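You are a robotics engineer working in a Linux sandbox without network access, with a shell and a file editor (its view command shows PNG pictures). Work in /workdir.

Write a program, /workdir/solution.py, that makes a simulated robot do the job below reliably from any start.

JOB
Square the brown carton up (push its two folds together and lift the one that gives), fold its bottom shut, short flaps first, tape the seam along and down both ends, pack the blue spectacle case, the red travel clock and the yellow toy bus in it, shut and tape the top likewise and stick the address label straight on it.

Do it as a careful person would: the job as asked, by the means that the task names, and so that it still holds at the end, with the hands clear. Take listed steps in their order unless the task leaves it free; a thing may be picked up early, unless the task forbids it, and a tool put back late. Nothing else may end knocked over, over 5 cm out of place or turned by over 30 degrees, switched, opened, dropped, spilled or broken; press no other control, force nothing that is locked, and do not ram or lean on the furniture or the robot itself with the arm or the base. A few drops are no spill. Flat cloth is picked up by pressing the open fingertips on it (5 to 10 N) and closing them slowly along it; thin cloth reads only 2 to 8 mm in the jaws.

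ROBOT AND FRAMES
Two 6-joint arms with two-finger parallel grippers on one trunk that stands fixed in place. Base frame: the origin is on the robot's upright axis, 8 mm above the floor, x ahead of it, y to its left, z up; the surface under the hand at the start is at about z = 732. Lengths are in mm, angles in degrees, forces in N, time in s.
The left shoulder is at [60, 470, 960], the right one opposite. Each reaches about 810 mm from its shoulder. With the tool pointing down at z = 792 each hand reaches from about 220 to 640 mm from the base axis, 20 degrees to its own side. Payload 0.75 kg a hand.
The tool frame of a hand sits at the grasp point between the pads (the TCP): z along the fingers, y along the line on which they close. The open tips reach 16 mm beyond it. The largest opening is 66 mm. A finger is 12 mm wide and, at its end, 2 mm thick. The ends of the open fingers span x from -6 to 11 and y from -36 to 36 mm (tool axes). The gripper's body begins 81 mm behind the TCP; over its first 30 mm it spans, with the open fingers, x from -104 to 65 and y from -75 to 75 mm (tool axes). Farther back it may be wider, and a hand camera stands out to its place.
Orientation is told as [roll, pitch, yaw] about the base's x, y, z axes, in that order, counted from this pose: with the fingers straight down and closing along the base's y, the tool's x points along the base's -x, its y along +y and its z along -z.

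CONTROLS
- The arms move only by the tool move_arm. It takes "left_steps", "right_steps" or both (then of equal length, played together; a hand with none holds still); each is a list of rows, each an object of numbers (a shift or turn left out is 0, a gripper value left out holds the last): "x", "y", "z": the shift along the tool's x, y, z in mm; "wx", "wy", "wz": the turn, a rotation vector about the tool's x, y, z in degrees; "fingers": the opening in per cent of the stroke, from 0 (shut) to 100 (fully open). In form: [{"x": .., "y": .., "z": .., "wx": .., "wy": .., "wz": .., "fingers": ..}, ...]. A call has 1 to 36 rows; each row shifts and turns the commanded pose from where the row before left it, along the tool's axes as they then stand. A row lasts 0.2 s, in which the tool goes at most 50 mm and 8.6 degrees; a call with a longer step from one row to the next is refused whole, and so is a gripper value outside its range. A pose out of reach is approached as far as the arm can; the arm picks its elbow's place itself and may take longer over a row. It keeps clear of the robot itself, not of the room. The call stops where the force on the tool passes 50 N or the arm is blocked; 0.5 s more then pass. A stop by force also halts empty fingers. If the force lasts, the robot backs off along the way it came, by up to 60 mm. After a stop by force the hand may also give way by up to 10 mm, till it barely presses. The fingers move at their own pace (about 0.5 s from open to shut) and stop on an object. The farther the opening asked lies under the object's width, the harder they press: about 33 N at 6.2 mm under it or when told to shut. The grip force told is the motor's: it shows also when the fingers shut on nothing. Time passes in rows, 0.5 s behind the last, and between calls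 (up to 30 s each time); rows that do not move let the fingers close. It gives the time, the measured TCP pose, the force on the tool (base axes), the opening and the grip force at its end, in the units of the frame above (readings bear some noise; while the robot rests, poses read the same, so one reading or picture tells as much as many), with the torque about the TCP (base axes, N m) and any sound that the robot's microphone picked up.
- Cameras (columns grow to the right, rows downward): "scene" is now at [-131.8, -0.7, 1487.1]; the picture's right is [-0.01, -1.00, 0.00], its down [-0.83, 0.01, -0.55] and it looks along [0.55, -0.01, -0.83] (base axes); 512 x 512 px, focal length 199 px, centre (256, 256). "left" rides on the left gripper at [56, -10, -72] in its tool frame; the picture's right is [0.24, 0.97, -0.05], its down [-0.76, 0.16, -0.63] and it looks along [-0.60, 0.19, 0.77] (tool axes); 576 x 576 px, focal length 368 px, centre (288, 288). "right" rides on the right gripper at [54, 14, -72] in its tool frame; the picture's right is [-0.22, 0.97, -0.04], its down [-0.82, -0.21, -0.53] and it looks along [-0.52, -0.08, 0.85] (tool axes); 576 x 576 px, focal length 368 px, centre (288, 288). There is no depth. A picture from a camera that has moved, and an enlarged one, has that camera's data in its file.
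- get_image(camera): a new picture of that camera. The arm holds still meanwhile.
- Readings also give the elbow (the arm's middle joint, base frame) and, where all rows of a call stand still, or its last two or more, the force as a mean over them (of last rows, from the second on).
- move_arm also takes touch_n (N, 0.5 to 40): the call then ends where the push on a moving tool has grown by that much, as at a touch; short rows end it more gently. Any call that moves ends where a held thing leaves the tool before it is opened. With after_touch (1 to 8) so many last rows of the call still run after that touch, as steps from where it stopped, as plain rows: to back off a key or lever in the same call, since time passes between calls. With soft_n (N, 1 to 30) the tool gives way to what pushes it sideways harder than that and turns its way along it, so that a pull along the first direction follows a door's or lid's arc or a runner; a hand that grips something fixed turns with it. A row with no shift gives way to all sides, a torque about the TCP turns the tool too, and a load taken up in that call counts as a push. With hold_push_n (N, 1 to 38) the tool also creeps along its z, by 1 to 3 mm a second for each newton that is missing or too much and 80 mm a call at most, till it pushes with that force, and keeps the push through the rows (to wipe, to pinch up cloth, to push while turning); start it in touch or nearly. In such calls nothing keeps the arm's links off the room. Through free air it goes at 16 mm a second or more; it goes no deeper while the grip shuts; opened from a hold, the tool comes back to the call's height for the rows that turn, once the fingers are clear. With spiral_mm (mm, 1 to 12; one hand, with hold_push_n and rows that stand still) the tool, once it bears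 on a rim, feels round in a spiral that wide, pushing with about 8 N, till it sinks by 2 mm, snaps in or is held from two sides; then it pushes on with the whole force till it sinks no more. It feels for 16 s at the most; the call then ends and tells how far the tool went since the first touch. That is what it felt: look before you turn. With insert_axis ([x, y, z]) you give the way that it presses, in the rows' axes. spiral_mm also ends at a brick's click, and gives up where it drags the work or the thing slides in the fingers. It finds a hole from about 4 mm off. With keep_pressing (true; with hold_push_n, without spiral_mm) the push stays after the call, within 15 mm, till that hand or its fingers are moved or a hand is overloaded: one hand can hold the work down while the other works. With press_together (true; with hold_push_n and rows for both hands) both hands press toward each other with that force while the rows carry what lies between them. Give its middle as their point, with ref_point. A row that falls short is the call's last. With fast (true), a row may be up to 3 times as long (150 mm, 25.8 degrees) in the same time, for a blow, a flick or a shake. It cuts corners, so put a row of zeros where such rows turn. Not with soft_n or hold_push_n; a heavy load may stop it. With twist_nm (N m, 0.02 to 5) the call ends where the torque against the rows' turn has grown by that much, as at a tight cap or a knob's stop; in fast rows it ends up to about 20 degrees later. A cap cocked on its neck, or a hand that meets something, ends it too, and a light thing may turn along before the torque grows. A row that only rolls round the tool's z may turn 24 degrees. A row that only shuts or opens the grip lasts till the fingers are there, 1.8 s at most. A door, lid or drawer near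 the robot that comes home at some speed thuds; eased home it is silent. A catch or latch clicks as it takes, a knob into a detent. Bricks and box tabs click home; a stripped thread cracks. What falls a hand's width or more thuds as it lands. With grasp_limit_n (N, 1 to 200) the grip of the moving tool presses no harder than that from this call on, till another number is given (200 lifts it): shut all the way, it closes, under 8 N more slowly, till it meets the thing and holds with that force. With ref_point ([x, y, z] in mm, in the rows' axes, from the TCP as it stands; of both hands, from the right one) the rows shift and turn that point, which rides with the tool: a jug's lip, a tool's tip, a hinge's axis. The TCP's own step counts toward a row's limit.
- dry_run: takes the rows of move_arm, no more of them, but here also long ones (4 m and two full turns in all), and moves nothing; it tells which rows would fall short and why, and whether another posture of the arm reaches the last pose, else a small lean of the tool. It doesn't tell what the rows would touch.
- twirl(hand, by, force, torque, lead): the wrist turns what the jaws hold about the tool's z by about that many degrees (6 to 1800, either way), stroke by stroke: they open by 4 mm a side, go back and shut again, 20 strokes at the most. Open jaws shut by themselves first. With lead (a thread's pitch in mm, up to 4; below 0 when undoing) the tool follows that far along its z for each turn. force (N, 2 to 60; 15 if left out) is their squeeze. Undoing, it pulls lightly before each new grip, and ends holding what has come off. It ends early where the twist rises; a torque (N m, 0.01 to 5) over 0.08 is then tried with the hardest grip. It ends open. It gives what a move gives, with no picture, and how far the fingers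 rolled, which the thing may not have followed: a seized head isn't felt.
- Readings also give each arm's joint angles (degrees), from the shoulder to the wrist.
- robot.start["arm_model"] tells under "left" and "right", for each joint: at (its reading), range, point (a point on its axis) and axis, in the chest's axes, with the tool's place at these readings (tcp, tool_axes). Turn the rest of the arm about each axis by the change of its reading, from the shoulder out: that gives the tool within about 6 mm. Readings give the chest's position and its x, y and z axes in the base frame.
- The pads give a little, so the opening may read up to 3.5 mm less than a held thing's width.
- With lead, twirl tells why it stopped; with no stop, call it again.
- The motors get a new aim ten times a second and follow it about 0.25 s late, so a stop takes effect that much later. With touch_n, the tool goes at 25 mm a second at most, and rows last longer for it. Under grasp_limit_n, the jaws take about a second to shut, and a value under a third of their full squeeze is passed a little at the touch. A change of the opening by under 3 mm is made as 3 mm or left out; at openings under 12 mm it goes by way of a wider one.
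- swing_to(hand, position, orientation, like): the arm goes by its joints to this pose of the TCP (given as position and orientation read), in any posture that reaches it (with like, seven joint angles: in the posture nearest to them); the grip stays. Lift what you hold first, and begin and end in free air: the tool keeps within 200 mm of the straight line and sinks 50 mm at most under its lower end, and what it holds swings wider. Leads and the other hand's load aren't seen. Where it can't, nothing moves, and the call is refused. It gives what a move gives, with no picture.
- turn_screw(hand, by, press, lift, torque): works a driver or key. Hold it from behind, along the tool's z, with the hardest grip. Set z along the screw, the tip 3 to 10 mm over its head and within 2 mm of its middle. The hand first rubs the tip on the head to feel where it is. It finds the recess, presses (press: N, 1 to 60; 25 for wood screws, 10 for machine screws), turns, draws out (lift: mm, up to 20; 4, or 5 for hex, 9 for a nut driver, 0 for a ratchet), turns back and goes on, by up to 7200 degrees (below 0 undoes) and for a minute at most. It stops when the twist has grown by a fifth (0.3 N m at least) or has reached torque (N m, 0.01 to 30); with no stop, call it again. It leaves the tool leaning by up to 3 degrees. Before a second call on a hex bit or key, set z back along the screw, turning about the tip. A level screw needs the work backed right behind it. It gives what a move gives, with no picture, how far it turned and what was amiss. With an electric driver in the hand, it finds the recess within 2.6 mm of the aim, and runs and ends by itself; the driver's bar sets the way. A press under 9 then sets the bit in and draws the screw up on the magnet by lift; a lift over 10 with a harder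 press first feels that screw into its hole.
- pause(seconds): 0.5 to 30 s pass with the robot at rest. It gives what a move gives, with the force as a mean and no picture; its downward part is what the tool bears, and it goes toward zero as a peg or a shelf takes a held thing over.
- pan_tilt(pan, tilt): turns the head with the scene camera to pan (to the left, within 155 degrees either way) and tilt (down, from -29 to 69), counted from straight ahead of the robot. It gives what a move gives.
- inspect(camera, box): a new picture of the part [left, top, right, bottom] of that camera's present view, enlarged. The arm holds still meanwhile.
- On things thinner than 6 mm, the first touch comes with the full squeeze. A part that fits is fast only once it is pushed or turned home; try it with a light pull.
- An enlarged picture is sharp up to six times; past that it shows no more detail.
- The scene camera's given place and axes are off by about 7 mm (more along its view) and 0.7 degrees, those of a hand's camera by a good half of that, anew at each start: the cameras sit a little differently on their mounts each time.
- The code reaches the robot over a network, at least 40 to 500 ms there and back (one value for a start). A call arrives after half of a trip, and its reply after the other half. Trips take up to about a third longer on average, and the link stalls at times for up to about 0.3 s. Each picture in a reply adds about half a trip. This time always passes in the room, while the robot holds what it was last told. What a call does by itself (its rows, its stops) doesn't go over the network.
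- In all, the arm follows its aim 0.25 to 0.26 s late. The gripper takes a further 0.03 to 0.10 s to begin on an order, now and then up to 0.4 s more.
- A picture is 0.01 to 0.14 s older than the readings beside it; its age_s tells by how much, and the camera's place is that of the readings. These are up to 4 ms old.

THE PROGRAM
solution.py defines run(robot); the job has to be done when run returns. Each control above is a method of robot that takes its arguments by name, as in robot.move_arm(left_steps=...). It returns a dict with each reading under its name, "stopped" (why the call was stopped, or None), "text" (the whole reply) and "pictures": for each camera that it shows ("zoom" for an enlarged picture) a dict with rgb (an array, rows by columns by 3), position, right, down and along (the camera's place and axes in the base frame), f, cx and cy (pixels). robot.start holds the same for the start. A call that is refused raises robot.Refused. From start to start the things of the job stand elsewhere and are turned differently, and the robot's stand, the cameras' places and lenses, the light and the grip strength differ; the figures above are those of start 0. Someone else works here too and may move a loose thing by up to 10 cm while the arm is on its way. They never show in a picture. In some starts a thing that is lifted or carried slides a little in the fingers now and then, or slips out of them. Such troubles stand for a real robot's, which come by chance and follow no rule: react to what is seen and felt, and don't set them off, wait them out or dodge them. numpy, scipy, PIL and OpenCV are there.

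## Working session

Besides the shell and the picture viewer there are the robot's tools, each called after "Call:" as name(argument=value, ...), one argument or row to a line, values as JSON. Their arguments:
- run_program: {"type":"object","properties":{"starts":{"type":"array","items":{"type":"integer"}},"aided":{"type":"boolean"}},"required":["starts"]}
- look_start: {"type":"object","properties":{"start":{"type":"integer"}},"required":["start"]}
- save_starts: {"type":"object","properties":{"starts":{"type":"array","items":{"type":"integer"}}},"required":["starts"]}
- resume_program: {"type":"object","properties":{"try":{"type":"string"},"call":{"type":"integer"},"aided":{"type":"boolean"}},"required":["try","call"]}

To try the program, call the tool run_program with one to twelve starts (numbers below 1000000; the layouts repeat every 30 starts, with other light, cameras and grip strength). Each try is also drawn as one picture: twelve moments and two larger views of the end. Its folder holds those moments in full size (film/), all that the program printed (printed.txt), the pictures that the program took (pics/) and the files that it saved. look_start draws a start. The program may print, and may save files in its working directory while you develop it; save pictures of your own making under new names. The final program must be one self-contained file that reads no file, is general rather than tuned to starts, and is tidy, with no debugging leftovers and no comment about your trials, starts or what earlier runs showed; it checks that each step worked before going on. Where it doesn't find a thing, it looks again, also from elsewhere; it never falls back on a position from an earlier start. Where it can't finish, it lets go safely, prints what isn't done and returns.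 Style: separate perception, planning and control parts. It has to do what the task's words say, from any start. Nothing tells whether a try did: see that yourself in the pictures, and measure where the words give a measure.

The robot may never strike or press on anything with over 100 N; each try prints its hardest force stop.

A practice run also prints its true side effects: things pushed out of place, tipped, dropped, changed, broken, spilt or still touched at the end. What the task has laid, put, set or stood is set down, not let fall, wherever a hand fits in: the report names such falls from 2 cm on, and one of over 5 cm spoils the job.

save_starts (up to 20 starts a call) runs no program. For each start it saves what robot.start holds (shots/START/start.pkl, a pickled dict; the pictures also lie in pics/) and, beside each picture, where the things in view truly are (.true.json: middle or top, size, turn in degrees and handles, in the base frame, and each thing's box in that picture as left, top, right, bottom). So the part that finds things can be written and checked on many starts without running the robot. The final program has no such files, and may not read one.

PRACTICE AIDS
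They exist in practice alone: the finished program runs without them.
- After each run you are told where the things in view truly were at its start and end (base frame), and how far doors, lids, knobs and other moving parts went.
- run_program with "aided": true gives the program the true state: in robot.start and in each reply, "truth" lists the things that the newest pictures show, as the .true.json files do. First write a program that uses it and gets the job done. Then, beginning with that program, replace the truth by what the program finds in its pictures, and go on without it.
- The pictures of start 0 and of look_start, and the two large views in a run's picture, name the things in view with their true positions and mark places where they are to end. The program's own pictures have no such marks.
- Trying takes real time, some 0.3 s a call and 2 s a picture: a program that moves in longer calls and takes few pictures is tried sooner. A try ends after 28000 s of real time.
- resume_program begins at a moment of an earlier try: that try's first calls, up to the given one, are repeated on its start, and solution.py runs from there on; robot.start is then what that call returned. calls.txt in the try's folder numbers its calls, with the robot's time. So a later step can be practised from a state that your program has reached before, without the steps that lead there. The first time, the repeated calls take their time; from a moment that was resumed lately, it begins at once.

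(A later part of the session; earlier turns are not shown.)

```bash
cd /workdir/dev; cat > ../src/l_plan_gun.py <<'E'
# ======================================================================================
# Planning: picking the tape gun up and laying it down
# ======================================================================================

def gun_way(gun, grasp):
    """The right hand's poses at a resting gun: on the handle, off it, and above it."""
    tool = gun.pose @ gun.kind.rest @ grasp
    off = tool @ upright(0, 0, -55 * (gun.kind is GUN_TIPPED), 0)
    return [tool, off, off.shifted(70 * UP)]


def gun_slack(scene, gun, grasp):
    """How well the right hand can pick the gun up where it rests, or lay it down there."""
    room = Room('right', scene.boxes(but=[GUN]) + [scene.carton.box, scene.top()], 54)
    return 1.5 * room.slack(gun_way(gun, grasp)[::2])


def plan_gun_grasp(scene, gun):
    """A grasp with which the gun can be picked up and led along the seam; a little askew where the wrist needs it."""
    def slacks(option):
        lean, grasp = option
        yield gun_slack(scene, gun, grasp)
        for seat in (grasp, gun_grasp(lean)):
            yield 2 * taping_slack(scene.carton, scene.boxes(but=[GUN]), seat)

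    return best_of(((lean, Pose(GUN_GRIP, rot_z(turn) @ rot_x(cant) @ gun_grasp(lean).R))
                    for lean, turn, cant in around(GUN_LEANS, either_way(12, 4), either_way(8, 8))), least(slacks))


def carrying_grasps(scene, gun):
    """All grasps with which the gun can be picked up where it rests, the best first."""
    grasps, roll = [], Blocks(gun.boxes()[:1])
    for lean, back, spin, turn in around((20, 10, 30, 0, -20, 45, -40), (0, 30), (180, 0), either_way(8, 8)):
        rest = gun.kind.rest
        grasp = rest.inverse() @ Pose(rest.at(GUN_GRIP - back * EX), rot_z(turn) @ tool_axes(0, lean, spin))
        if roll.gaps(gun_way(gun, grasp)[0].at(hand_points(54))).min() > 2 and gun_slack(scene, gun, grasp) > 0:
            grasps.append(grasp)
    return sorted(grasps, key=lambda grasp: gun_slack(scene, gun, grasp) < 0.5)


def plan_gun_move(scene, grasps, goal):
    """The one of some grasps with which the gun can be laid down as a goal has it, and that goal."""
    return best_of(((grasp, goal) for grasp in grasps), lambda move: gun_slack(scene, goal, move[0]))


def plan_gun_rest(scene, grasps, kind=GUN, further=lambda gun: 1.0):
    """The same for a free place in the open, where the gun rests on some side and has slack for what is to follow."""
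    blocks = Blocks(scene.boxes(but=[GUN]) + [scene.carton.box])
    points = Thing(kind, upright(0, 0, 0, 0), np.ones(3), 0).outline()

    def slacks(gun):
        yield scene.edge_distance(gun.pose.at(points)).min() / 30
        yield blocks.gaps(gun.pose.at(points)).min() / 25 - 0.6
        yield plan_gun_move(scene, grasps, gun).slack
        yield further(gun)

    places = (upright(400 + x, y - 560, scene.table, 40 + yaw) @ upright(-GUN_GRIP[0], 0, 0, 0)
              for x, y, yaw in around(either_way(120, 40), either_way(150, 50), either_way(180, 20)))
    rest = best_of((Thing(kind, place, np.ones(3), 0) for place in places), least(slacks))
    return rest and plan_gun_move(scene, grasps, rest.option)


def toppled(gun):
    """Where a gun that stands on edge comes to lie when it is pushed over onto its plate."""
    rest, half_width = gun.kind.rest, 42 if gun.kind is GUN_ON_ROLLER else 82
    return Thing(GUN, gun.pose @ upright(0, -half_width * np.sign(rest.R[1, 2]), 0, 0), np.ones(3), 0)


def plan_toppling(scene, gun):
    """The right hand's poses for that push, high on the roll."""
    if gun.kind is GUN_ON_FACE or least(functools.partial(resting_slacks, scene, gap=10))(toppled(gun)) <= 0:
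        return Choice(None, 0.0)
    hub, push = (gun.pose @ gun.kind.rest @ upright(*HUB, 0)).shifted(30 * UP), unit(toppled(gun).pose.p - gun.pose.p)
    return plan_drag('right', hub.shifted(-28 * push), hub.shifted(65 * push), scene.boxes(but=[GUN]) + [scene.carton.box])


def plan_gun_pull(scene, gun):
    """Where the gun, lying flat beyond the right hand's grasp, is to be slid by its roll."""
    return plan_pull(scene, gun, 'right', lambda moved: len(carrying_grasps(scene, moved)) / 6)


E
python3 - <<'E'
from sub import *
between('j_','def gun_slack','def standing_slack','')
between('j_','class Track','def plan_end_view','''class Track(namedtuple('Track', 'x z normal pitch off', defaults=[0.0])):
    """A point of the tape's way in the carton's rim frame, the tilt of the surface there and that of the gun.

    The roller presses on the point, or stands off it by so much."""

    FORCES = {90: 7.0, 0: 11.0, -90: 9.0}
    GIVE = 4.0      # of carton and jaws under these forces

    def gun(self, carton):
        axes = rot_y(self.pitch) @ np.column_stack([-UP, EX, -EY])
        roller = vec(self.x, 0, self.z) + (ROLLER_RADIUS + self.off) * rot_y(self.normal) @ UP
        return carton.rim @ Pose(roller - axes @ ROLLER, axes)

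    def inward(self, carton):
        return -carton.rim.R @ rot_y(self.normal) @ UP

    def goal(self, carton, seat, effort=1.0):
        """The goal for the right hand, given the tool's pose in the gun's frame."""
        force = 0.0 if self.off else effort * self.FORCES[self.normal]
        return Goal(self.gun(carton) @ seat, None, force * self.inward(carton))

    def sunk(self, carton, gun):
        """How much deeper than it can be the roller seems to be, for a pose that the gun is thought to have."""
        return (gun.at(ROLLER) - self.gun(carton).at(ROLLER)) @ self.inward(carton) - self.GIVE


BESIDE_RIGHT_END = Track(END, -10, 90, 6, 45)
ONTO_RIGHT_END = [Track(END, -56, 90, 6, off) for off in (30, 8)]
# The tape's way, in stretches that are each long enough for the tape to be heard coming off the roll.
UP_AND_OVER = [[Track(END, -56, 90, 6), Track(END, -39, 90, 6)],
               [Track(END, -39, 90, 6), Track(END, -10, 90, 6)],
               [Track(END, 24, 90, 6), Track(END - 13, BOARD, 0, 3, 7), Track(END - 13, BOARD, 0, 3), Track(60, BOARD, 0, 1)],
               [Track(60, BOARD, 0, 1), Track(15, BOARD, 0, 0)]]
ON_AND_DOWN = [[Track(15, BOARD, 0, 0), Track(-35, BOARD, 0, -14)],
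               [Track(-35, BOARD, 0, -14), Track(-85, BOARD, 0, -30)],
               [Track(-END - 20, BOARD, 0, -44), Track(-END, -14, -90, -52), Track(-END, -33, -90, -52)],
               [Track(-END, -33, -90, -52), Track(-END, -58, -90, -52)]]
CUTS = [Track(-END, -58, -90, pitch) for pitch in (-34, -26)]      # tilted back, the gun sets its blade on the tape
BACK_OVER = [Track(-END, -54, -90, -36, 16), Track(-END, 15, -90, -34, 20), Track(-END - 15, BOARD, 0, -26, 35),
             Track(0, BOARD, 0, 0, 30), Track(END + 45, BOARD, 0, 6, 20)]


def taping_slack(carton, boxes, seat):
    ends = [stretch[-1] for stretch in UP_AND_OVER + ON_AND_DOWN]
    tracks = [ONTO_RIGHT_END[0], UP_AND_OVER[0][0], *ends, CUTS[-1], *BACK_OVER[:3]]
    return Room('right', boxes, 26, gun_load(seat)).slack([track.goal(carton, seat) for track in tracks])


def plan_gun_halt(scene, seat):
    """A pose in the open between the carton and the gun's place, with the hand upright and the roller low."""
    room = Room('right', scene.boxes(but=[GUN]) + [scene.carton.box, scene.top()], 26, gun_load(seat))
    axes = rot_z(-90) @ rot_y(GUN_LEANS[0])
    return room.choose((scene.carton.base @ Pose(vec(END + x, y, 60) - axes @ ROLLER, axes) @ seat
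                        for x, y in around((110, 150, 190), (-110, -70, -30))), 25)


''')
sub('e_','''    @property
    def middle(self):
        return self.box.corners().mean(0)
''','''    def outline(self):
        return np.vstack([edge_points(box.corners()) for box in self.boxes()])

    @property
    def middle(self):
        return self.box.corners().mean(0)
''')
sub('e_',"np.arange(-180, 180, 6), 0.75)","np.arange(-180, 180, 6), 0.9)")
sub('e_','''    def solids(self):
        return [self.pose.at(solid * self.stretch)''','''    @property
    def key(self):
        """Its kind, whichever side it rests on."""
        return GUN if isinstance(self.kind, Gun) else self.kind

    def solids(self):
        return [self.pose.at(solid * self.stretch)''')
sub('i_','''    """What has to hold for an item to lie on the table, apart from the rest and in view."""
    blocks, points = Blocks(scene.boxes(but=[thing.kind]) + [scene.carton.box]), edge_points(thing.box.corners())''','''    """What has to hold for a thing to lie on the table, apart from the rest and in view."""
    blocks, points = Blocks(scene.boxes(but=[thing.key]) + [scene.carton.box]), thing.outline()''')
between('i_','def plan_pull',None,'''def plan_pull(scene, thing, side='left', graspable=None):
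    """Where a thing that cannot be picked up is to be slid, and a hand's poses for that."""
    boxes, part = scene.boxes(but=[thing.key]) + [scene.carton.box], thing.boxes()[0]
    blocks, points = Blocks(boxes), thing.outline()
    top = part.pose @ upright(*(part.low + part.high)[:2] / 2, part.high[2], 0)
    needed = np.minimum(blocks.gaps(points) - 2, 10)

    def slacks(shift):
        yield from resting_slacks(scene, thing._replace(pose=thing.pose.shifted(shift)), 15)
        yield all((blocks.gaps(points + share * shift) >= needed).all() for share in (0.2, 0.4, 0.6, 0.8))
        yield plan_drag(side, top, top.shifted(shift), boxes).slack
        short = thing._replace(pose=thing.pose.shifted(shift - 12 * unit(shift)))
        yield graspable(short) if graspable else plan_item_grasp(scene, short).slack

    shift = best_of((rot_z(way) @ EX * far for far in (60, 100, 140, 190) for way in range(0, 360, 20)), least(slacks))
    return shift and shift._replace(option=(thing._replace(pose=thing.pose.shifted(shift.option)),
                                            plan_drag(side, top, top.shifted(shift.option), boxes).option))


''')
sub('n_','''            place, way = plan.option
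            self.drag({'left': way})
            scene.things[thing.kind] = thing._replace(pose=place)
''','''            moved, way = plan.option
            self.drag({'left': way})
            scene.things[thing.kind] = moved
''')
sub('n_',"def drag(self, ways):","def drag(self, ways, force=5):")
sub('n_','''hold_push_n=5,
                      **{side: Goal(end, None, 4 * (end.p''','''hold_push_n=force,
                      **{side: Goal(end, None, 0.8 * force * (end.p''')
sub('n_','range(7, -1, -1)','range(11, -1, -1)')
sub('n_','''            width = self.held[side][1]
            if not 0.7 * width - 1.5 < self.arms[side].width < 1.15 * width + 2:
''','''            arm, (what, width) = self.arms[side], self.held[side]
            if not 0.7 * width - 1.5 < arm.width < 1.15 * width + 2:
                self.scene.suppose_under(what, arm.pose.at(arm.load.centre))
''')
sub('n_',"lambda: self.scene.look_for(kind) or self.scene.look_for(kind, 320), SIDES)","lambda: self.scene.look_for(kind), SIDES)")
between('g_','    def look_for','    def look_at_gun','''    def suppose_under(self, kind, point):
        """Take a thing to have fallen from a point."""
        if kind in self.things:
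            thing = self.things[kind]
            self.things[kind] = thing._replace(pose=thing.pose.shifted((point - thing.middle) * (1, 1, 0)))

    def look_for(self, kind):
        """Find a thing again: near where it was, else farther off and then in a closer picture."""
        def look(reach):
            old = self.things[kind]
            return self.find_in(self.view(old.middle, reach + 0.4 * old.size[0]), kind, old.middle, reach)

        was, found = self.things[kind], look(130)
        if found and norm(found.middle - was.middle) < 90:
            return found
        return (look(320) or found) and (look(60) or self.things[kind])

''')
between('r_','class Taping','class Packing','''class GunHandling(Folding):
    """Taking the tape gun in the right hand, and putting it back."""

    gun_home, gun_is_out = None, False      # where the gun belongs, and whether it has been taken from there
    gun_grasp = gun_seat = None             # the tool's pose in the gun's frame: as taken, and as last seen or felt

    def gun_is_home(self):
        gun, home = self.scene.things[GUN], self.gun_home
        return home and norm(gun.middle - home.middle) < 28 and gun.pose.gap(home.pose)[1] < 16

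    def take_gun(self, grasp):
        gun = self.scene.things[GUN]
        self.straddle('right', GUN, gun_way(gun, grasp)[0], gun.kind.handle_width + 28)
        self.grasp('right', GUN, gun_load(grasp), gun.kind.handle_width)
        if not (self.gun_is_out or self.gun_is_home()):
            self.gun_home = gun
        self.gun_is_out, self.gun_grasp, self.gun_seat = True, grasp, grasp
        self.shift({'right': 50 * UP}, step=20)
        self.check_hold('right')

    def lay_gun(self, goal):
        tool, *away = gun_way(goal, self.gun_grasp)
        self.travel('right', tool.shifted(50 * UP))
        self.set_down('right', tool, 11)
        self.release('right', min(self.arms['right'].width + 32, WIDEST))
        self.scene.things[GUN] = goal
        self.rig.move(step=15, right=away)

    def move_gun(self, plan):
        """Lay the gun elsewhere by a plan. If there is none, slide it to where it can be grasped."""
        if plan:
            grasp, goal = plan.option
            self.take_gun(grasp)
            return self.lay_gun(goal)
        pull = plan_gun_pull(self.scene, self.scene.things[GUN])
        if not pull:
            raise Trouble('the tape gun is out of reach')
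        moved, way = pull.option
        self.drag({'right': way}, 11)
        self.scene.things[GUN] = moved

    def find_gun(self):
        """Find the gun. If it has fallen on another side than its plate, turn it back by one side."""
        self.park('left')
        scene, gun = self.scene, self.find(GUN)
        if gun.kind is GUN:
            return gun
        way = plan_toppling(scene, gun).option
        if way:
            self.travel('right', way[0], 0)
            self.rig.move(step=8, touch_n=15, right=way)
            scene.things[GUN] = toppled(gun)
        else:
            kind = GUN_TIPPED if gun.kind is GUN_ON_FACE else gun.kind
            self.move_gun(plan_gun_rest(scene, carrying_grasps(scene, gun), kind,
                                        lambda moved: plan_toppling(scene, moved).slack))
        raise Mishap('the tape gun had to be turned over')

    @persistent
    def wield_gun(self):
        """Hold the gun upright beside the carton and see how it sits in the jaws."""
        arm, scene = self.arms['right'], self.scene
        if 'right' not in self.held:
            gun = self.find_gun()
            plan = plan_gun_grasp(scene, gun)
            if not plan:
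                grasps = carrying_grasps(scene, gun)
                self.move_gun(plan_gun_rest(scene, grasps, GUN, lambda moved: gun_slack(scene, moved, gun_grasp()))
                              or plan_gun_rest(scene, grasps))
                raise Mishap('the tape gun had to be laid ready')
            self.take_gun(plan.option[1])
            self.pass_halt()
        self.travel('right', BESIDE_RIGHT_END.goal(scene.carton, self.gun_seat).pose)
        square = Pose(self.gun_seat.p, gun_grasp(heading(self.gun_seat.R[(2, 0), 2] * (-1, 1))).R)
        gun = self.from_elsewhere(lambda: scene.look_at_gun(arm.pose @ square.inverse()))
        if gun:
            self.gun_seat = gun.inverse() @ arm.pose
            arm.load = gun_load(self.gun_seat)
        if not gun or taping_slack(scene.carton, scene.boxes(), self.gun_seat) <= 0:
            self.put_gun_down()
            raise Mishap('the tape gun has turned in the jaws')

    def pass_halt(self):
        halt = plan_gun_halt(self.scene, self.gun_seat)
        if halt:
            self.travel('right', halt.option)

    def put_gun_down(self):
        if 'right' in self.held:
            grasps = [self.gun_grasp]
            plan = plan_gun_move(self.scene, grasps, self.gun_home) or plan_gun_rest(self.scene, grasps)
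            if not plan:
                raise Trouble('there is no place for the tape gun')
            self.pass_halt()
            self.lay_gun(plan.option[1])

    @persistent
    def put_gun_back(self):
        self.put_gun_down()
        scene, gun = self.scene, self.find_gun()
        if not self.gun_is_home():
            grasps, homing = (carrying_grasps(scene, each) for each in (gun, self.gun_home))
            self.move_gun(plan_gun_move(scene, grasps, self.gun_home)
                          or plan_gun_rest(scene, grasps, GUN, lambda moved: plan_gun_move(scene, homing, moved).slack)
                          or plan_gun_rest(scene, grasps))
            raise Mishap('the tape gun was not at its place')
        self.gun_is_out = False


class Taping(GunHandling):
    """Taping the seam with the gun in the right hand, while the left holds the carton."""

    half_taped = False

    def hold_down(self, planner):
        """Press on the long flaps with the left hand till they lie flat."""
        above, down = planner(self.scene.carton, self.scene.boxes()).option
        self.travel('left', above.pose, above.width)
        for more in (0, 6, 12):
            self.rig.move(step=8, rest=1, left=down._replace(push=down.push - more * UP))
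            if abs(self.arms['left'].shortfall[2]) < 6:
                return
        raise Mishap('the long flaps do not lie flat')

    def press_roller(self, tracks, effort):
        """Roll along some tracks; correct the gun's seat by where the carton is felt, and tell by how much."""
        arm, carton = self.arms['right'], self.scene.carton
        rolled = self.rig.move(step=6, turn=3, right=[track.goal(carton, self.gun_seat, effort) for track in tracks])
        self.check_hold('right')
        gun, inward = arm.pose @ self.gun_seat.inverse(), tracks[-1].inward(carton)
        sunk = tracks[-1].sunk(carton, gun)
        felt = gun.shifted(-sunk * inward)
        log('sunk', round(sunk, 1), f0(felt.at(ROLLER) - arm.pose.at(arm.load.contact)))
        aside = norm(np.cross(arm.shortfall, inward))
        if not rolled or aside > 18 or norm(felt.at(ROLLER) - arm.pose.at(arm.load.contact)) > 28:
            raise Mishap('the roller has left its way')
        self.gun_seat = felt.inverse() @ arm.pose
        return sunk

    def roll_along(self, stretches):
        """Go over each stretch again, and harder, if the roller has hardly borne or no tape is heard to come off."""
        for stretch in stretches:
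            self.rig.heard.clear()
            if self.press_roller(stretch, 1.0) > 4 or 'rip' not in self.rig.heard:
                for _ in range(2):
                    if self.press_roller(stretch[-2:], 1.2) < 4:
                        break

    def cut_tape(self):
        for track in CUTS:
            if 'snap' not in self.rig.heard[-1:]:
                self.rig.move(step=8, turn=2, right=track.goal(self.scene.carton, self.gun_seat, 0.7))

    @persistent
    def draw_tape(self):
        scene = self.scene
        if self.half_taped:
            self.park('left')
            shapes = [scene.carton._replace(flaps=vec(angle, 90, angle, 90)) for angle in (48, 90)]
            self.find_carton(scene.carton, ['left'], shear=0, shapes=shapes)
        if least(functools.partial(closing_slacks, scene, boxes=scene.boxes(but=[GUN])))(scene.carton) <= 0:
            self.put_gun_down()
        if 'right' not in self.held and self.gun_is_out and not scene.is_clear_of_gun():
            self.put_gun_back()
        carton = self.settle(closing_slacks)
        self.wield_gun()
        self.travel('left', *plan_seam_hold(carton, scene.boxes()).option[0][:2])
        self.check_unmoved(self.find_carton(carton, ['left'], shear=0).base, carton.base)
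        scene.carton, self.half_taped = carton, True
        self.hold_down(plan_seam_hold)
        self.rig.move(step=12, right=[track.goal(carton, self.gun_seat) for track in ONTO_RIGHT_END])
        self.roll_along(UP_AND_OVER)
        scene.carton = carton = carton._replace(flaps=np.full(4, 90.0))
        self.shift({'left': 30 * UP}, step=10)
        self.hold_down(plan_side_hold)
        self.roll_along(ON_AND_DOWN)
        self.cut_tape()
        self.rig.move(step=16, right=[track.goal(carton, self.gun_seat) for track in BACK_OVER])
        self.shift({'left': 30 * UP}, step=10)
        self.half_taped = False

    def check_tape(self):
        plan = plan_end_view(self.look_over(self.scene.carton), self.scene.boxes())
        if not self.scene.seam_is_taped():
            raise Mishap('the tape has gaps')
        if plan:
            self.travel('right', plan.option, WIDEST)
            if not self.scene.right_end_is_taped(self.rig.hand_view('right')):
                raise Mishap('the tape does not reach down the right end')

    @persistent
    def tape_seam(self):
        self.draw_tape()
        self.put_gun_back()
        self.check_tape()


''')
sub('r_','''        if least(functools.partial(closing_slacks, scene, boxes=scene.boxes(but=[GUN])))(scene.carton) <= 0:
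            self.put_gun_down()
        if 'right' not in self.held and self.gun_is_out and not scene.is_clear_of_gun():
            self.put_gun_back()
        carton = self.settle(closing_slacks)
''','''        if least(functools.partial(closing_slacks, scene, boxes=scene.boxes(but=[GUN])))(scene.carton) <= 0:
            if self.gun_is_out:
                self.put_gun_back()
            self.settle(closing_slacks)
        carton = scene.carton
''')
sub('l_','''    def slacks(option):
        lean, grasp = option
        yield gun_slack(scene, gun, grasp)
        for seat in (grasp, gun_grasp(lean)):
            yield 2 * taping_slack(scene.carton, scene.boxes(but=[GUN]), seat)

    return best_of(((lean, Pose(GUN_GRIP, rot_z(turn) @ rot_x(cant) @ gun_grasp(lean).R))
''','''    def slacks(grasp):
        yield gun_slack(scene, gun, grasp)
        yield 2 * taping_slack(scene.carton, scene.boxes(but=[GUN]), grasp)

    return best_of((Pose(GUN_GRIP, rot_z(turn) @ rot_x(cant) @ gun_grasp(lean).R)
''')
sub('r_',"self.take_gun(plan.option[1])","self.take_gun(plan.option)")
sub('r_','''        square = Pose(self.gun_seat.p, gun_grasp(heading(self.gun_seat.R[(2, 0), 2] * (-1, 1))).R)
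        gun = self.from_elsewhere(lambda: scene.look_at_gun(arm.pose @ square.inverse()))
''','''        gun = self.from_elsewhere(lambda: scene.look_at_gun(arm.pose @ gun_grasp().inverse()))
''')
sub('r_','gun_grasp = gun_seat = None             #','gun_taken = gun_seat = None             #')
sub('r_','self.gun_grasp','self.gun_taken',0)
E
grep -n "GUNS_ON_EDGE" ../src/*.py; time OMP_NUM_THREADS=1 python3 sim.py square_up: all 2>&1 | cut -c1-220
```

```text
0 10s sim761 [395, -90, -44]   
1 11s sim97 [325, -185, -59]  TROUBLE there is no free way for the right hand @stand_up>travel>route 
2 11s sim824 [410, -130, -44]   
3 24s sim865 [365, -170, -44]   
4 9s sim802 [380, -70, -44]   
5 22s sim826 [395, -170, -44]   
6 13s sim741 [425, -90, -44]   
7 9s sim753 [395, -90, -44]   
8 16s sim765 [425, -90, -49]   
9 44s sim906 [375, 100, -74]   
10 9s sim797 [395, -90, -44]   
11 17s sim358 [380, -110, -59]  TROUBLE there is no room to work on the table @turn_over>bring_to_site>clear_site>choose_place REACH right tape_seam>draw_tape>roll_along>press_roller
12 8s sim774 [395, -90, -44]   
13 11s sim816 [395, -90, -44]   
14 9s sim781 [395, -90, -44]   
15 27s sim861 [350, -170, -49]   
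16 13s sim835 [395, -90, -44]   HIT left label pack>pack_item>pick_up>straddle; HIT left label pack>pack_item>pick_up>grasp>grip; HIT left label pack>pack_item>pick_up>shift
17 11s sim834 [395, -130, -44]   
18 29s sim967 [415, -230, -44]   
19 10s sim808 [395, -90, -44]   
20 20s sim795 [425, -90, -44]   
21 1s sim0 [376, -114, -102]  TROUBLE there is no room to work on the table @square_up>make_room>plan_flat_place>choose_place 
22 10s sim838 [395, -90, -44]   
23 9s sim814 [395, -90, -44]   
24 16s sim817 [425, -90, -44]   
25 8s sim777 [395, -90, -44]   
26 17s sim814 [365, -110, -49]   HIT left label square_up>take_folds; HIT left label square_up>overbend>press_folds
27 9s sim785 [395, -90, -44]   
28 8s sim782 [395, -90, -44]   
29 9s sim814 [395, -90, -44]   
real	3m32.902s
user	6m54.550s
sys	0m0.194s
```

```bash
cd /workdir/dev; cat upd.py w.sh why.py; python3 - <<'E'
import pickle
DB=pickle.load(open('db.pkl','rb'))
import numpy as np
for s in (1,11,21,26,16): print(s,{k:np.round(v,1).tolist() if not np.isscalar(v) else round(v) for k,v in DB[s].items()})
E
sed -n '/^def dragged_at/,/^def plan_item_grasp/p' ../src/i_plan_steps.py | grep -v '^$' | sed '/^def plan_drag/,+6d; /^def choose_place/,+13d; /^def sites/,+4d'
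```

```text
"""update db.pkl from real get_ready checkpoints"""
from cp import *
DB=pickle.load(open('db.pkl','rb'))
for f in sorted(glob.glob('/workdir/runs/*/cp_get_ready.pkl')):
    run=f.split('/')[-2]; st=int(run.split('start')[1])%30
    if DB[st].get('real') or int(run[:3])<71: continue
    sc=load_job(run,'get_ready').scene; d=DB[st]; d['real']=run; d['z']=sc.table
    for n in [n for n in d if n.isupper()]:
        t=sc.things[getattr(lib,n)]; d[n]=[*t.pose.p[:2],t.pose.yaw,t.stretch[0],t.stretch[2]]
    d['carton']=[*sc.carton.base.p[:2],sc.carton.base.yaw]
pickle.dump(DB,open('db.pkl','wb')); print('real',[s for s in DB if DB[s].get('real')])
#!/bin/bash
# w.sh STEPS starts... : why-histograms
cd /workdir/dev; st=$1; shift
for s in "$@"; do OMP_NUM_THREADS=1 python3 sim.py $st $s -v why.py 2>&1 | grep -a "^WHY\|^$s \|^Once\|Error" | cut -c1-250 > /tmp/o$s.txt & if (( $(jobs -r | wc -l) >= 2 )); then wait -n; fi; done; wait; for s in "$@"; do uniq /tmp/o$s.txt | sed 's/1\.0/1/g; s/, /,/g'; done
# exec'd into lib by sim.py: histogram of the first failing slack line in choose_place
import collections
_least=least; WHY=collections.Counter()
def _where(g):
    while g.gi_yieldfrom is not None: g=g.gi_yieldfrom
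    f=g.gi_frame; import linecache
    return linecache.getline(f.f_code.co_filename,f.f_lineno).strip()[6:70]+str(getattr(f.f_locals.get('plan'),'__name__',''))+str(f.f_locals.get('side',''))
def least(slacks):
    def slack(option):
        lowest=1.0; g=slacks(option)
        for value in g:
            lowest=min(lowest,float(value))
            if lowest<=0: WHY[_where(g)]+=1; break
        return lowest
    return slack
_cp=choose_place
def choose_place(scene,options,slacks):
    WHY.clear()
    try:
        r=_cp(scene,options,slacks); log('WHY ok',f0([*r[0].base.p[:2],r[0].base.yaw]),f1(list(slacks(r[0],scene.boxes(ITEMS))))); return r
    except Trouble:
        for k,v in WHY.most_common(12): log('WHY',v,k)
        raise
_pp=plan_pull
def plan_pull(*a):
    WHY.clear(); r=_pp(*a)
    if not r:
        for k,v in WHY.most_common(12): log('WHY pull',v,k)
    return r
1 {'z': 737, 'LEAFLET': [605.6, -326.3, -3.0, 1.0, 1.0], 'TABLE': [520.0, -286.0, 1.3, 1.0, 1.0], 'GUN': [255.9, -665.2, 18.0, 1.0, 1.0], 'CASE': [368.6, 181.0, -50.0, 1.0, 1.0], 'BUS': [351.0, -27.2, -11.8, 0.9, 1.0], 'CLOCK': [471.0, 94.0, -55.5, 1.0, 1.0], 'LABEL': [467.6, -37.0, 3.0, 1.0, 1.0], 'carton': [291.4, -182.4, -57.2], 'lf': 1}
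11 {'z': 731, 'LEAFLET': [671.6, -445.4, -9.5, 1.0, 1.0], 'TABLE': [531.6, -401.4, -11.5, 1.0, 1.0], 'GUN': [223.6, -777.5, 0.0, 1.0, 1.0], 'CASE': [360.0, 38.0, -116.0, 1.0, 1.0], 'BUS': [398.0, -114.0, 6.0, 1.0, 1.0], 'CLOCK': [484.0, 68.0, 122.0, 1.0, 1.0], 'LABEL': [559.0, -119.0, -38.0, 1.0, 1.0], 'carton': [331.5, -233.8, -103.0], 'lf': 1}
21 {'z': 746, 'LEAFLET': [496.0, -480.1, -14.0, 1.0, 1.0], 'TABLE': [449.0, -342.0, -13.9, 1.0, 1.0], 'GUN': [125.9, -640.1, 11.7, 1.0, 1.0], 'CASE': [334.0, 208.0, -2.5, 1.0, 1.0], 'BUS': [313.5, -35.2, -117.0, 1.1, 1.0], 'CLOCK': [406.0, 104.4, -82.5, 1.0, 1.0], 'LABEL': [507.0, -76.4, -18.0, 1.0, 1.0], 'carton': [376.0, -114.0, -102.5], 'lf': 1}
26 {'z': 732, 'LEAFLET': [606.1, -189.2, 6.2, 1.0, 1.0], 'TABLE': [576.4, -182.6, -0.0, 1.0, 1.0], 'GUN': [325.7, -602.5, 48.0, 1.0, 1.0], 'CASE': [281.6, 80.6, 80.0, 1.0, 1.0], 'BUS': [294.6, 228.0, -73.0, 1.0, 1.0], 'CLOCK': [423.4, 221.4, 68.2, 1.1, 1.0], 'LABEL': [413.4, 56.0, -8.0, 1.0, 1.0], 'carton': [250.6, -25.0, -82.0], 'lf': 1}
16 {'z': 735, 'LEAFLET': [732.0, -238.5, -2.6, 1.0, 1.0], 'TABLE': [627.4, -195.6, -2.7, 1.0, 1.0], 'GUN': [326.2, -537.7, -1.4, 1.0, 1.0], 'CASE': [418.0, 276.0, -44.2, 1.0, 1.0], 'BUS': [393.0, 106.8, -158.0, 1.0, 1.0], 'CLOCK': [669.0, 154.4, -84.8, 1.0, 1.0], 'LABEL': [537.6, 84.6, -3.6, 1.0, 1.0], 'carton': [523.4, -6.0, -108.0], 'lf': 1}
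def dragged_at(carton, side='right'):
    return carton.base @ upright(30 if side == 'left' else LENGTH - 15, 0, 9, 0)
    """The tool's pose, in an item's frame, that takes it across its width."""
    axes = rot_x(cant) @ tool_axes(0, lean)
    height = max({CASE: 11.0, BUS: 20.0, CLOCK: 6.0}[thing.kind], 3 + 35 * abs(sin(cant)) + 5 * abs(sin(lean)))
    return tip_pose(height * UP + 9 * axes[:, 2] * (1, 1, 0), axes)
def plan_item_grasp(scene, thing):
```

```bash
cd /workdir/dev; sed -n '/^HALF_OPEN/,/^def plan_drag/p' ../src/i_plan_steps.py | grep -v '^$'; sed -n '/^def plan_flat_place/,/^def item_grasp/p' ../src/i_plan_steps.py | grep -v '^$' | sed '/^def sites/,+4d'; bash w.sh square_up:turn_over 21 11
```

```text
HALF_OPEN, PAST_SQUARE, OVERBENT = 60.0, 91.0, 135.0
def plan_opening(carton, boxes):
    """How each hand takes its fold of the lying carton."""
    shapes = [carton._replace(corner=corner) for corner in (carton.corner, 35, HALF_OPEN)]
    grips, slack = {}, 1.0
    for side, options in FOLD_GRIPS.items():
        room = Room(side, boxes, FOLD_WIDTHS[side])
        choice = best_of(options, lambda grip: room.slack([grip.pose(carton, 10), *map(grip.pose, shapes)]))
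        if not choice:
            return choice
        grips[side], slack = choice.option, min(slack, choice.slack)
    return Choice(grips, min(slack, Blocks([ROBOT_PLATE]).gaps(shapes[1].outline()).min() / 20 - 0.4))
@functools.lru_cache(maxsize=None)
def sites(table):
    """Places for the standing carton within reach of both hands, the best first."""
    near = around(either_way(75, 15), either_way(80, 20), either_way(15, 5))
    far = around(either_way(80, 20), (0, -110, 110, -140, 150, 190, 230), (0, -15, -30, -45))
    return [upright(395 + x, y - 90, table, yaw - 44) for x, y, yaw in near + far]
def plan_lift_by_flap(carton, site, boxes):
    """Poses in which the right hand nears the lying carton's upper flap, pinches it, lifts it and stands it up."""
    def way(turn, tilt, roll):
        def pinch(shape, tilt=0):
            hinge = shape.hinge(BACK)
            return tip_pose(hinge.at((0, -2 - tilt / 4, 26)), hinge.R @ rot_x(tilt) @ tool_axes(0, 0, roll) @ rot_y(turn))
        grasp, down = pinch(carton, tilt), pinch(carton._replace(base=site, lying=False))
        return [grasp.shifted(carton.tube.R @ (0, 0, 60)), grasp, pinch(carton, 10).shifted(130 * UP),
                down.shifted(36 * UP), down]
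    return Room('right', boxes, 50).choose(way(*values) for values in around(either_way(45, 15), (25, 35), (0, 180)))
def plan_bending_place(scene, carton, right, boxes):
    """The carton moved to where there is room to bend it past square and to pick it up."""
    rooms = {side: Room(side, boxes, FOLD_WIDTHS[side]) for side in SIDES}
    site = upright(385, -125, scene.table, -42)
    def slacks(moved):
        shapes = [moved._replace(corner=corner) for corner in (HALF_OPEN, PAST_SQUARE, OVERBENT)]
        yield rooms['left'].slack([BACKSTOP.pose(moved)])
        yield scene.edge_distance(moved.middle) / 50 - 1.2
        yield rooms['left'].blocks.gaps(np.vstack([shape.outline() for shape in shapes])).min() / 12
        yield rooms['right'].slack([right.pose(shape) for shape in shapes])
        yield plan_lift_by_flap(shapes[1], site, boxes).slack
    return best_of((carton._replace(base=carton.base @ upright(x, y, 0, turn)) for x, y, turn in
                    around((0, 30, 60, 90), either_way(25, 25), either_way(12, 12))), least(slacks))
def plan_flat_place(scene):
    """Where the flat carton can be opened, as near as may be to where it lies."""
    carton, start = scene.carton, dragged_at(scene.carton)
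    points = start.local(carton.outline())
    def slacks(moved, boxes):
        blocks = Blocks(boxes)
        yield Kinematics('left').margin(Kinematics('left').inverse(FOLD_GRIPS['left'][-1].pose(moved))) / 12
        yield scene.edge_distance(moved.base.at([(0, 0, 0), (LENGTH + WIDTH, 0, 0)])).min() / 40 - 1.5
        needed = np.minimum(blocks.gaps(start.at(points)) - 3, 7)
        yield all((blocks.gaps(start.toward(dragged_at(moved), share).at(points)) >= needed).all()
                  for share in (1, 0.5, 0.75, 0.25))
        opening = plan_opening(moved, boxes)
        yield opening.slack - 0.1
        yield plan_bending_place(scene, moved, opening.option['right'], boxes).slack
    options = [carton._replace(base=upright(x, y, scene.table, yaw))
               for x, y, yaw in grid(range(300, 460, 20), range(-180, 130, 20), range(-110, -45, 10))]
    options.sort(key=lambda moved: np.dot(start.gap(dragged_at(moved)), (1, 3)))
    return choose_place(scene, [carton] + options, slacks)
def dragged_at(carton, side='right'):
    return carton.base @ upright(30 if side == 'left' else LENGTH - 15, 0, 9, 0)
def plan_drag(side, start, end, boxes):
def plan_flat_place(scene):
    """Where the flat carton can be opened, as near as may be to where it lies."""
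    carton, start = scene.carton, dragged_at(scene.carton)
    points = start.local(carton.outline())
    def slacks(moved, boxes):
        blocks = Blocks(boxes)
        yield Kinematics('left').margin(Kinematics('left').inverse(FOLD_GRIPS['left'][-1].pose(moved))) / 12
        yield scene.edge_distance(moved.base.at([(0, 0, 0), (LENGTH + WIDTH, 0, 0)])).min() / 40 - 1.5
        needed = np.minimum(blocks.gaps(start.at(points)) - 3, 7)
        yield all((blocks.gaps(start.toward(dragged_at(moved), share).at(points)) >= needed).all()
                  for share in (1, 0.5, 0.75, 0.25))
        opening = plan_opening(moved, boxes)
        yield opening.slack - 0.1
        yield plan_bending_place(scene, moved, opening.option['right'], boxes).slack
    options = [carton._replace(base=upright(x, y, scene.table, yaw))
               for x, y, yaw in grid(range(300, 460, 20), range(-180, 130, 20), range(-110, -45, 10))]
    options.sort(key=lambda moved: np.dot(start.gap(dragged_at(moved)), (1, 3)))
    return choose_place(scene, [carton] + options, slacks)
def dragged_at(carton, side='right'):
    return carton.base @ upright(30 if side == 'left' else LENGTH - 15, 0, 9, 0)
def plan_drag(side, start, end, boxes):
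    """Poses for a hand that comes down on something, slides it from frame to frame under its fingertips and rises."""
    radial = heading((start.p + end.p) / 2 - Kinematics(side).shoulder)
    spots = [start.p + 30 * UP, *np.linspace(start.p, end.p, 4), end.p + 25 * UP]
    return Room(side, boxes, 0).choose([tip_pose(spot, tool_axes(radial - SIDES[side] * turn, lean, roll)) for spot in spots]
                                       for lean, turn, roll in around((20, 30, 10, 40, 50), (30, 0, -30), (0, 60, -60)))
def item_grasp(thing, lean, cant=0.0):
WHY 697 all((blocks.gaps(start.toward(dragged_at(moved),share).at(point
WHY 169 Kinematics('left').margin(Kinematics('left').inverse(FOLD_GRIPS[
WHY 30 opening.slack - 0.1
WHY 1 scene.edge_distance(moved.base.at([(0,0,0),(LENGTH + WIDTH,0
21 1s sim0 [376,-114,-102]  TROUBLE there is no room to work on the table @square_up>make_room>plan_flat_place>choose_place>choose_place 
WHY ok [320,-140,-90] [1.4,0.8,1,0.9,1]
Once more,since the toy bus had to be pulled nearer.
WHY ok [320,-140,-90] [1.4,0.8,1,0.9,1]
WHY ok [321,-148,-91] [1,0.8,1,0.6,1]
WHY ok [380,-110,-59] [0.4,1,0.7,0.9,2.5,0.5,1,1,1.2]
WHY 1786 Room(side,boxes).slack([hold.goal(side),hold.goal(side,off=18left
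WHY 804 Room(side,boxes).slack([hold.goal(side),hold.goal(side,off=18right
WHY 696 room.slack([hold.goal(side) for hold in holds])left
WHY 508 plan_squeeze(site,boxes,0).slack
WHY 179 Blocks(boxes).gaps(spread.outline()).min() / 20
WHY 108 best_of(PACKING_LEANS,lambda lean: packing_slack(carton,boxes,
WHY 72 taping_slack(carton,boxes,gun_grasp())
WHY 40 standing_slack(scene,carton)
WHY 29 2 * plan_carrying(carton,site,boxes).slack
WHY 9 plan_spreading(carton,boxes).slack
11 17s sim358 [380,-110,-59]  TROUBLE there is no room to work on the table @turn_over>bring_to_site>clear_site>choose_place>choose_place REACH right tape_seam>draw_tape>roll_along>press_roller
```

```bash
cd /workdir; ls shots/21 shots/21/pics | head; python3 dev/mont.py 3 512 shots/21/pics/*scene.png shots/11/pics/*scene.png shots/26/pics/*scene.png
```

```text
shots/21:
pics
start.pkl

shots/21/pics:
000_left.json
000_left.png
000_left.true.json
000_right.json
000_right.png
```

View /workdir/tmp/m.png

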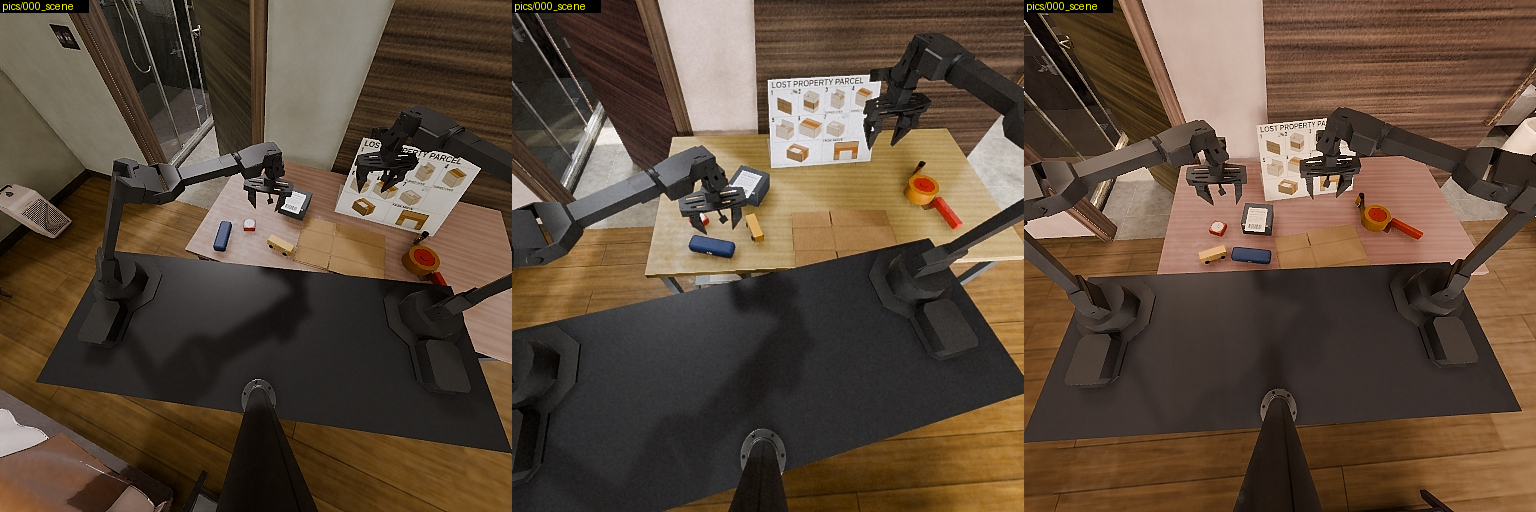

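```bash
cd /workdir/dev; sed -n '/^class FoldGrip/,/^HALF_OPEN/p' ../src/i_plan_steps.py | grep -v '^$'; cat > t21.py <<'E'
import sys; sys.argv=['x','square_up','21']
from sim import *
j=make(21); sc=j.scene; c=sc.carton; boxes=sc.boxes(ITEMS)
N='leaflet feeder label plate baseL baseR roll roller handle gplate'.split()
for dx,dy,yaw in ((0,0,0),(-20,20,0),(-30,50,10),(-20,80,10),(-40,100,20),(-60,140,30),(0,60,0)):
    m=c._replace(base=upright(*(c.base.p+(dx,dy,0)),c.base.yaw+yaw)); g=Blocks(boxes).gaps(m.outline()); print((dx,dy,yaw),'outline',{N[k]:round(v) for k,v in enumerate(g) if v<25},end=' ')
    shapes=[m._replace(corner=k) for k in (2,35,60)]
    for side,opts in FOLD_GRIPS.items():
        room=Room(side,boxes,FOLD_WIDTHS[side]); best=None
        for grip in opts:
            qs=[room.arm.inverse(p) for p in [grip.pose(m,10),*map(grip.pose,shapes)]]; mg=min(map(room.arm.margin,qs)); gg=np.min([room.gaps(q) for q in qs],0)
            r=(min(mg,gg.min()),round(mg),N[gg.argmin()],round(gg.min()))
            best=max(best or r,r)
        print(side,best[1:],end=' ')
    print('plate',round(Blocks([ROBOT_PLATE]).gaps(shapes[1].outline()).min()))
E
python3 t21.py; cat ../shots/21/pics/000_scene.true.json | python3 -c "
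import json,sys
t=json.load(sys.stdin); t=t['things'] if isinstance(t,dict) else t
for x in t:
    if 'now' not in x: print(x['name'],x.get('centre'),x.get('size'),x.get('yaw'))"
```

```text
class FoldGrip(namedtuple('FoldGrip', 'side lean roll rise', defaults=[0.0])):
    """The upper edges of the fingertips, set into one of the lying carton's two folds or a little higher."""
    def edge(self, tool):
        return tool.at((8.2 if self.roll else -1.7, 0, TIP[2]))
    def pose(self, carton, back=0.0, up=0.0):
        """The tool's pose at the fold, or back and up from it; never lower than with the fingertips on the table."""
        sign = SIDES[self.side]
        spot = carton.tube.at(-sign * (LENGTH * EX + WIDTH * carton.across) / 2) + carton.base.R @ (-sign * back, 0, up)
        spot[2] = max(spot[2], carton.base.p[2] + 10 * sin(self.lean)) + self.rise
        axes = tool_axes(carton.base.yaw + 90 - 90 * sign, self.lean, self.roll)
        return Pose(spot - self.edge(Pose(np.zeros(3), axes)), axes)
FOLD_GRIPS = {'left': [FoldGrip('left', lean, 0) for lean in (27, 25, 30)],
              'right': [FoldGrip('right', 20, 180), FoldGrip('right', 28, 0), FoldGrip('right', 15, 180)]}
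FOLD_WIDTHS = {'left': 14, 'right': 44}
BACKSTOP = FoldGrip('left', 40, 0, 6)
HALF_OPEN, PAST_SQUARE, OVERBENT = 60.0, 91.0, 135.0
(0, 0, 0) outline {'feeder': 8} left (7, 'label', 6) right (18, 'roll', 1) plate 20
(-20, 20, 0) outline {'feeder': -5} left (19, 'label', 15) right (15, 'baseR', 11) plate 0
(-30, 50, 10) outline {'feeder': -2} left (31, 'label', 41) right (21, 'gplate', 19) plate 41
(-20, 80, 10) outline {'feeder': -9} left (29, 'label', 41) right (21, 'roll', 22) plate 51
(-40, 100, 20) outline {'feeder': -4} left (19, 'label', 74) right (34, 'roll', 52) plate 56
(-60, 140, 30) outline {'leaflet': 13, 'feeder': -12} left (9, 'plate', 52) right (41, 'leaflet', 52) plate 49
(0, 60, 0) outline {'feeder': -8} left (32, 'label', 15) right (14, 'roll', 22) plate 20
brown carton [355.0, -214.0, 750.0] [210.0, 101.0, 4.0] -102.0
blue spectacle case [334.0, 212.0, 767.0] [143.0, 51.0, 37.0] 177.0
brown carton inside None [198.0, 128.0] -102.0
red travel clock [407.0, 109.0, 762.0] [52.0, 52.0, 28.0] 96.0
yellow toy bus [313.0, -32.0, 770.0] [108.0, 45.0, 43.0] -117.0
address label [508.0, -74.0, 823.0] [76.0, 114.0, 0.0] -108.0
label feeder [533.0, -81.0, 785.0] [120.0, 118.0, 75.0] -108.0
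parcel leaflet [585.0, -498.0, 881.0] [420.0, 193.0, 265.0] -103.0
```

```bash
cd /workdir/dev; python3 - <<'E'
from sub import *
sub('i_','''>= needed).all()
                  for share in (1, 0.5, 0.75, 0.25))
        opening''','''>= needed - brushing).all()
                  for share, brushing in ((1, 0), (0.5, 10), (0.75, 10), (0.25, 10)))
        opening''')
E
cat >> stubs.py <<'E'
Track.GIVE=0
E
cat > w11.py <<'E'
import collections
_pc=plan_carrying; CNT=collections.Counter(); N='leaflet feeder label plate baseL baseR a b c d e f g'.split()
_rs=Room.slack
def _slack(s,way,gap=12.0):
    r=_rs(s,way,gap)
    if r<=0 and sys._getframe(1).f_code.co_name=='slacks' and 'holds' in sys._getframe(1).f_locals:
        H=sys._getframe(1).f_locals['holds']; qs=[s.arm.inverse(g.pose) for g in way]; m=[s.arm.margin(q) for q in qs]; k=int(np.argmin(m))
        if m[k]<=0: q=qs[k]; e=np.minimum(q-JOINT_RANGE[:,0],JOINT_RANGE[:,1]-q); CNT[s.arm.side,'margin',f'j{e.argmin()}' if e.min()<=0 else 'elbow' if q[2]<24 else 'wrist',int(H[k].roll//45*45),round(k/len(m),1)]+=1
        else:
            g=np.array([s.gaps(q) for q in qs]); k=g.min(1).argmin(); CNT[s.arm.side,N[g[k].argmin()] if g.min()<=0 else 'jump',int(H[k].roll//45*45),round(k/len(m),1)]+=1
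    return r
Room.slack=_slack
import atexit; atexit.register(lambda:[log('WHY',v,k) for k,v in CNT.most_common(8)])
E
OMP_NUM_THREADS=1 python3 sim.py square_up:turn_over 11 -v w11.py | grep -a '^WHY' & bash w.sh square_up: 21; wait; OMP_NUM_THREADS=1 python3 sim.py square_up:stand_up 1 -v | tail -8 | cut -c1-200
```

```text
WHY ok [300,-100,-80] [1.6,2.2,1,0.4,0.6]
WHY ok [350,-130,-49] [1,2.1,0.5,1.8,2.8,2.1,1,1,1.1]
Once more,since the tape gun had to be laid ready.
Once more,since the tape gun was not at its place.
WHY ok [350,-130,-49] [0.8,0.9,0.5,1,2.1,0.7,1.1,2.3,2.7,1,1,1.3]
Once more,since the tape gun had to be laid ready.
Once more,since the tape gun was not at its place.
21 18s sim885 [350,-130,-49]   
WHY 696 ('left', 'margin', 'wrist', 180, 0.1)
room [0, 57, -3]
room [0, 0, 0]
height 0.0
span 13 -1.0
== square_up [325, -185] -59
site [350, -170, -39] bus
site [350, -130, -44]
1 11s sim97 [325, -185, -59]  TROUBLE there is no free way for the right hand @stand_up>travel>route 
```

```bash
cd /workdir/dev; python3 - <<'E'
from sub import *
sub('j_','def plan_squeeze(carton, boxes, roll):','def plan_squeeze(carton, boxes, roll, leans=SQUEEZE_LEANS):')
sub('j_','for lean in (46, 42, 55, 70))','for lean in leans)')
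sub('j_','SQUEEZE = 9.0\n','SQUEEZE, SQUEEZE_LEANS = 9.0, (46, 42, 55, 70)\n')
sub('j_','''    first, last = plan_squeeze(carton, boxes, 180 * over).option, plan_squeeze(site, boxes, 0).option
    if not (first and last):''','''    firsts = [plan_squeeze(carton, boxes, 180 * over, SQUEEZE_LEANS[::order]).option for order in (1, -1)]
    last = plan_squeeze(site, boxes, 0).option
    if not (firsts[0] and last):''')
sub('j_','def way(x, y, height, yaw):','def way(first, x, y, height, yaw):')
sub('j_','options = around((370, 330),','options = around(firsts, (370, 330),')
sub('j_','options = [(0, 0, height, 0) for height in (first.frame.p[2] + 20 - site.base.p[2], 130, 190)]','options = around(firsts, [0], [0], (firsts[0].frame.p[2] + 20 - site.base.p[2], 130, 190), [0])')
E
cat > wr.py <<'E'
_route=Room.route
def route(s,start,pose):
    try: return _route(s,start,pose)
    except Trouble:
        g=s.arm.inverse(pose); log('WHY route',f0(start),f0(g),f0(s.arm.forward(start).p),f0(pose.p),len(s.hand)); log('WHY',f0(s.gaps(start))); log('WHY',f0(s.gaps(g)))
        for q in np.linspace(start,g,7)[1:-1]: log('WHY  ',f0(s.gaps(q)))
        raise
Room.route=route
E
OMP_NUM_THREADS=1 python3 sim.py square_up:stand_up 1 -v wr.py | grep -a ^WHY & bash w.sh square_up: 11; wait
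```

```text
WHY route [-19, -5, 144, 82, 88, -42] [31, 40, 57, 43, 96, 75] [325, -352, 1014] [418, -97, 979] 310
WHY [115, 54, 63, 52, 588, 98, 125, 226, 185, 182, 252, 366, 216, 100, 536, 580, 568, 594, 531, 605, 601]
WHY [125, 15, 33, 41, 424, 232, 257, 356, 348, 329, 131, 237, 142, 36, 381, 430, 429, 436, 382, 440, 447]
WHY   [116, 76, 72, 76, 542, 135, 139, 224, 200, 195, 233, 345, 216, 62, 504, 550, 542, 560, 494, 562, 574]
WHY   [125, 100, 94, 83, 512, 146, 157, 231, 221, 212, 223, 324, 217, 31, 487, 535, 529, 538, 470, 527, 560]
WHY   [116, 54, 61, 74, 485, 170, 178, 254, 251, 238, 194, 295, 191, 11, 484, 533, 529, 530, 459, 502, 560]
WHY   [113, 17, 21, 62, 463, 210, 202, 291, 291, 268, 167, 272, 167, 6, 481, 531, 529, 529, 458, 487, 549]
WHY   [114, 10, 15, 53, 445, 250, 231, 325, 325, 299, 147, 254, 152, 16, 443, 491, 491, 499, 440, 476, 501]
WHY ok [320,-140,-90] [1.4,0.8,1,0.9,1]
Once more,since the toy bus had to be pulled nearer.
WHY ok [320,-140,-90] [1.4,0.8,1,0.9,1]
WHY ok [321,-148,-91] [1,0.8,1,0.6,1]
WHY ok [380,-110,-59] [0.4,1,0.7,0.9,2.5,0.5,1,1,1.2]
WHY 1873 Room(side,boxes).slack([hold.goal(side),hold.goal(side,off=18left
WHY 1392 room.slack([hold.goal(side) for hold in holds])left
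WHY 804 Room(side,boxes).slack([hold.goal(side),hold.goal(side,off=18right
WHY 508 plan_squeeze(site,boxes,0).slack
WHY 179 Blocks(boxes).gaps(spread.outline()).min() / 20
WHY 108 best_of(PACKING_LEANS,lambda lean: packing_slack(carton,boxes,
WHY 72 taping_slack(carton,boxes,gun_grasp())
WHY 40 standing_slack(scene,carton)
WHY 29 2 * plan_carrying(carton,site,boxes).slack
WHY 9 plan_spreading(carton,boxes).slack
11 21s sim356 [380,-110,-59]  TROUBLE there is no room to work on the table @turn_over>bring_to_site>clear_site>choose_place>choose_place 
```

```bash
cd /workdir/dev; python3 - <<'E'
from sub import *
between('h_','        def is_clear(q, slope):','        raise Trouble(f\'there is no free way','''        def is_clear(q, slope, berth):
            here = self.arm.forward(q).p
            needed = np.min([gaps - 5 + slope * norm(here - end) for end, gaps in ends], 0)
            return (self.gaps(q) >= np.minimum(needed, berth)).all()

        for care in ((0.25, 30), (0, 30), (0, 14), (0, 3)):
            for detour in self._detours(start, goal):
                path = self._spaced([start, *detour, goal])
                if all(is_clear(q, *care) for q in path):
                    return [self.arm.forward(q) for q in path]
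''')
sub('h_','''    BERTH = 30.0

''','')
E
grep -n BERTH ../src/*.py; cat >> w11.py <<'E'
_pc2=plan_carrying; _n=[0]
def plan_carrying(carton,site,boxes):
    if not _n[0]:
        _n[0]=1; K=Kinematics('left'); fr=carton.tube@upright(0,0,-12,0)
        for lean in (42,46,55,70,90):
            log('WHY',lean,[f0(K.inverse(Squeeze(fr.shifted(h*UP),180,lean).goal('left').pose)[2:]) for h in (0,100)],round(plan_squeeze(carton,boxes,180,[lean]).slack,2))
    return _pc2(carton,site,boxes)
E
OMP_NUM_THREADS=1 python3 sim.py square_up:turn_over 11 -v w11.py | grep -a '^WHY' & OMP_NUM_THREADS=1 python3 sim.py square_up: 1; wait
```

```text
WHY 42 [[107, -26, 5, -152], [102, -6, 21, -171]] 0.0
WHY 46 [[110, -129, 3, -49], [105, -10, 15, -168]] 0.0
WHY 55 [[115, -170, 18, -7], [112, -107, 3, -71]] 0.0
WHY 70 [[120, -175, 43, -3], [120, -172, 27, -6]] 0.0
WHY 90 [[118, -176, 74, -1], [123, -175, 61, -2]] 0.0
WHY 1392 ('left', 'margin', 'wrist', 180, 0.1)
1 28s sim833 [380, -170, -44]   
```

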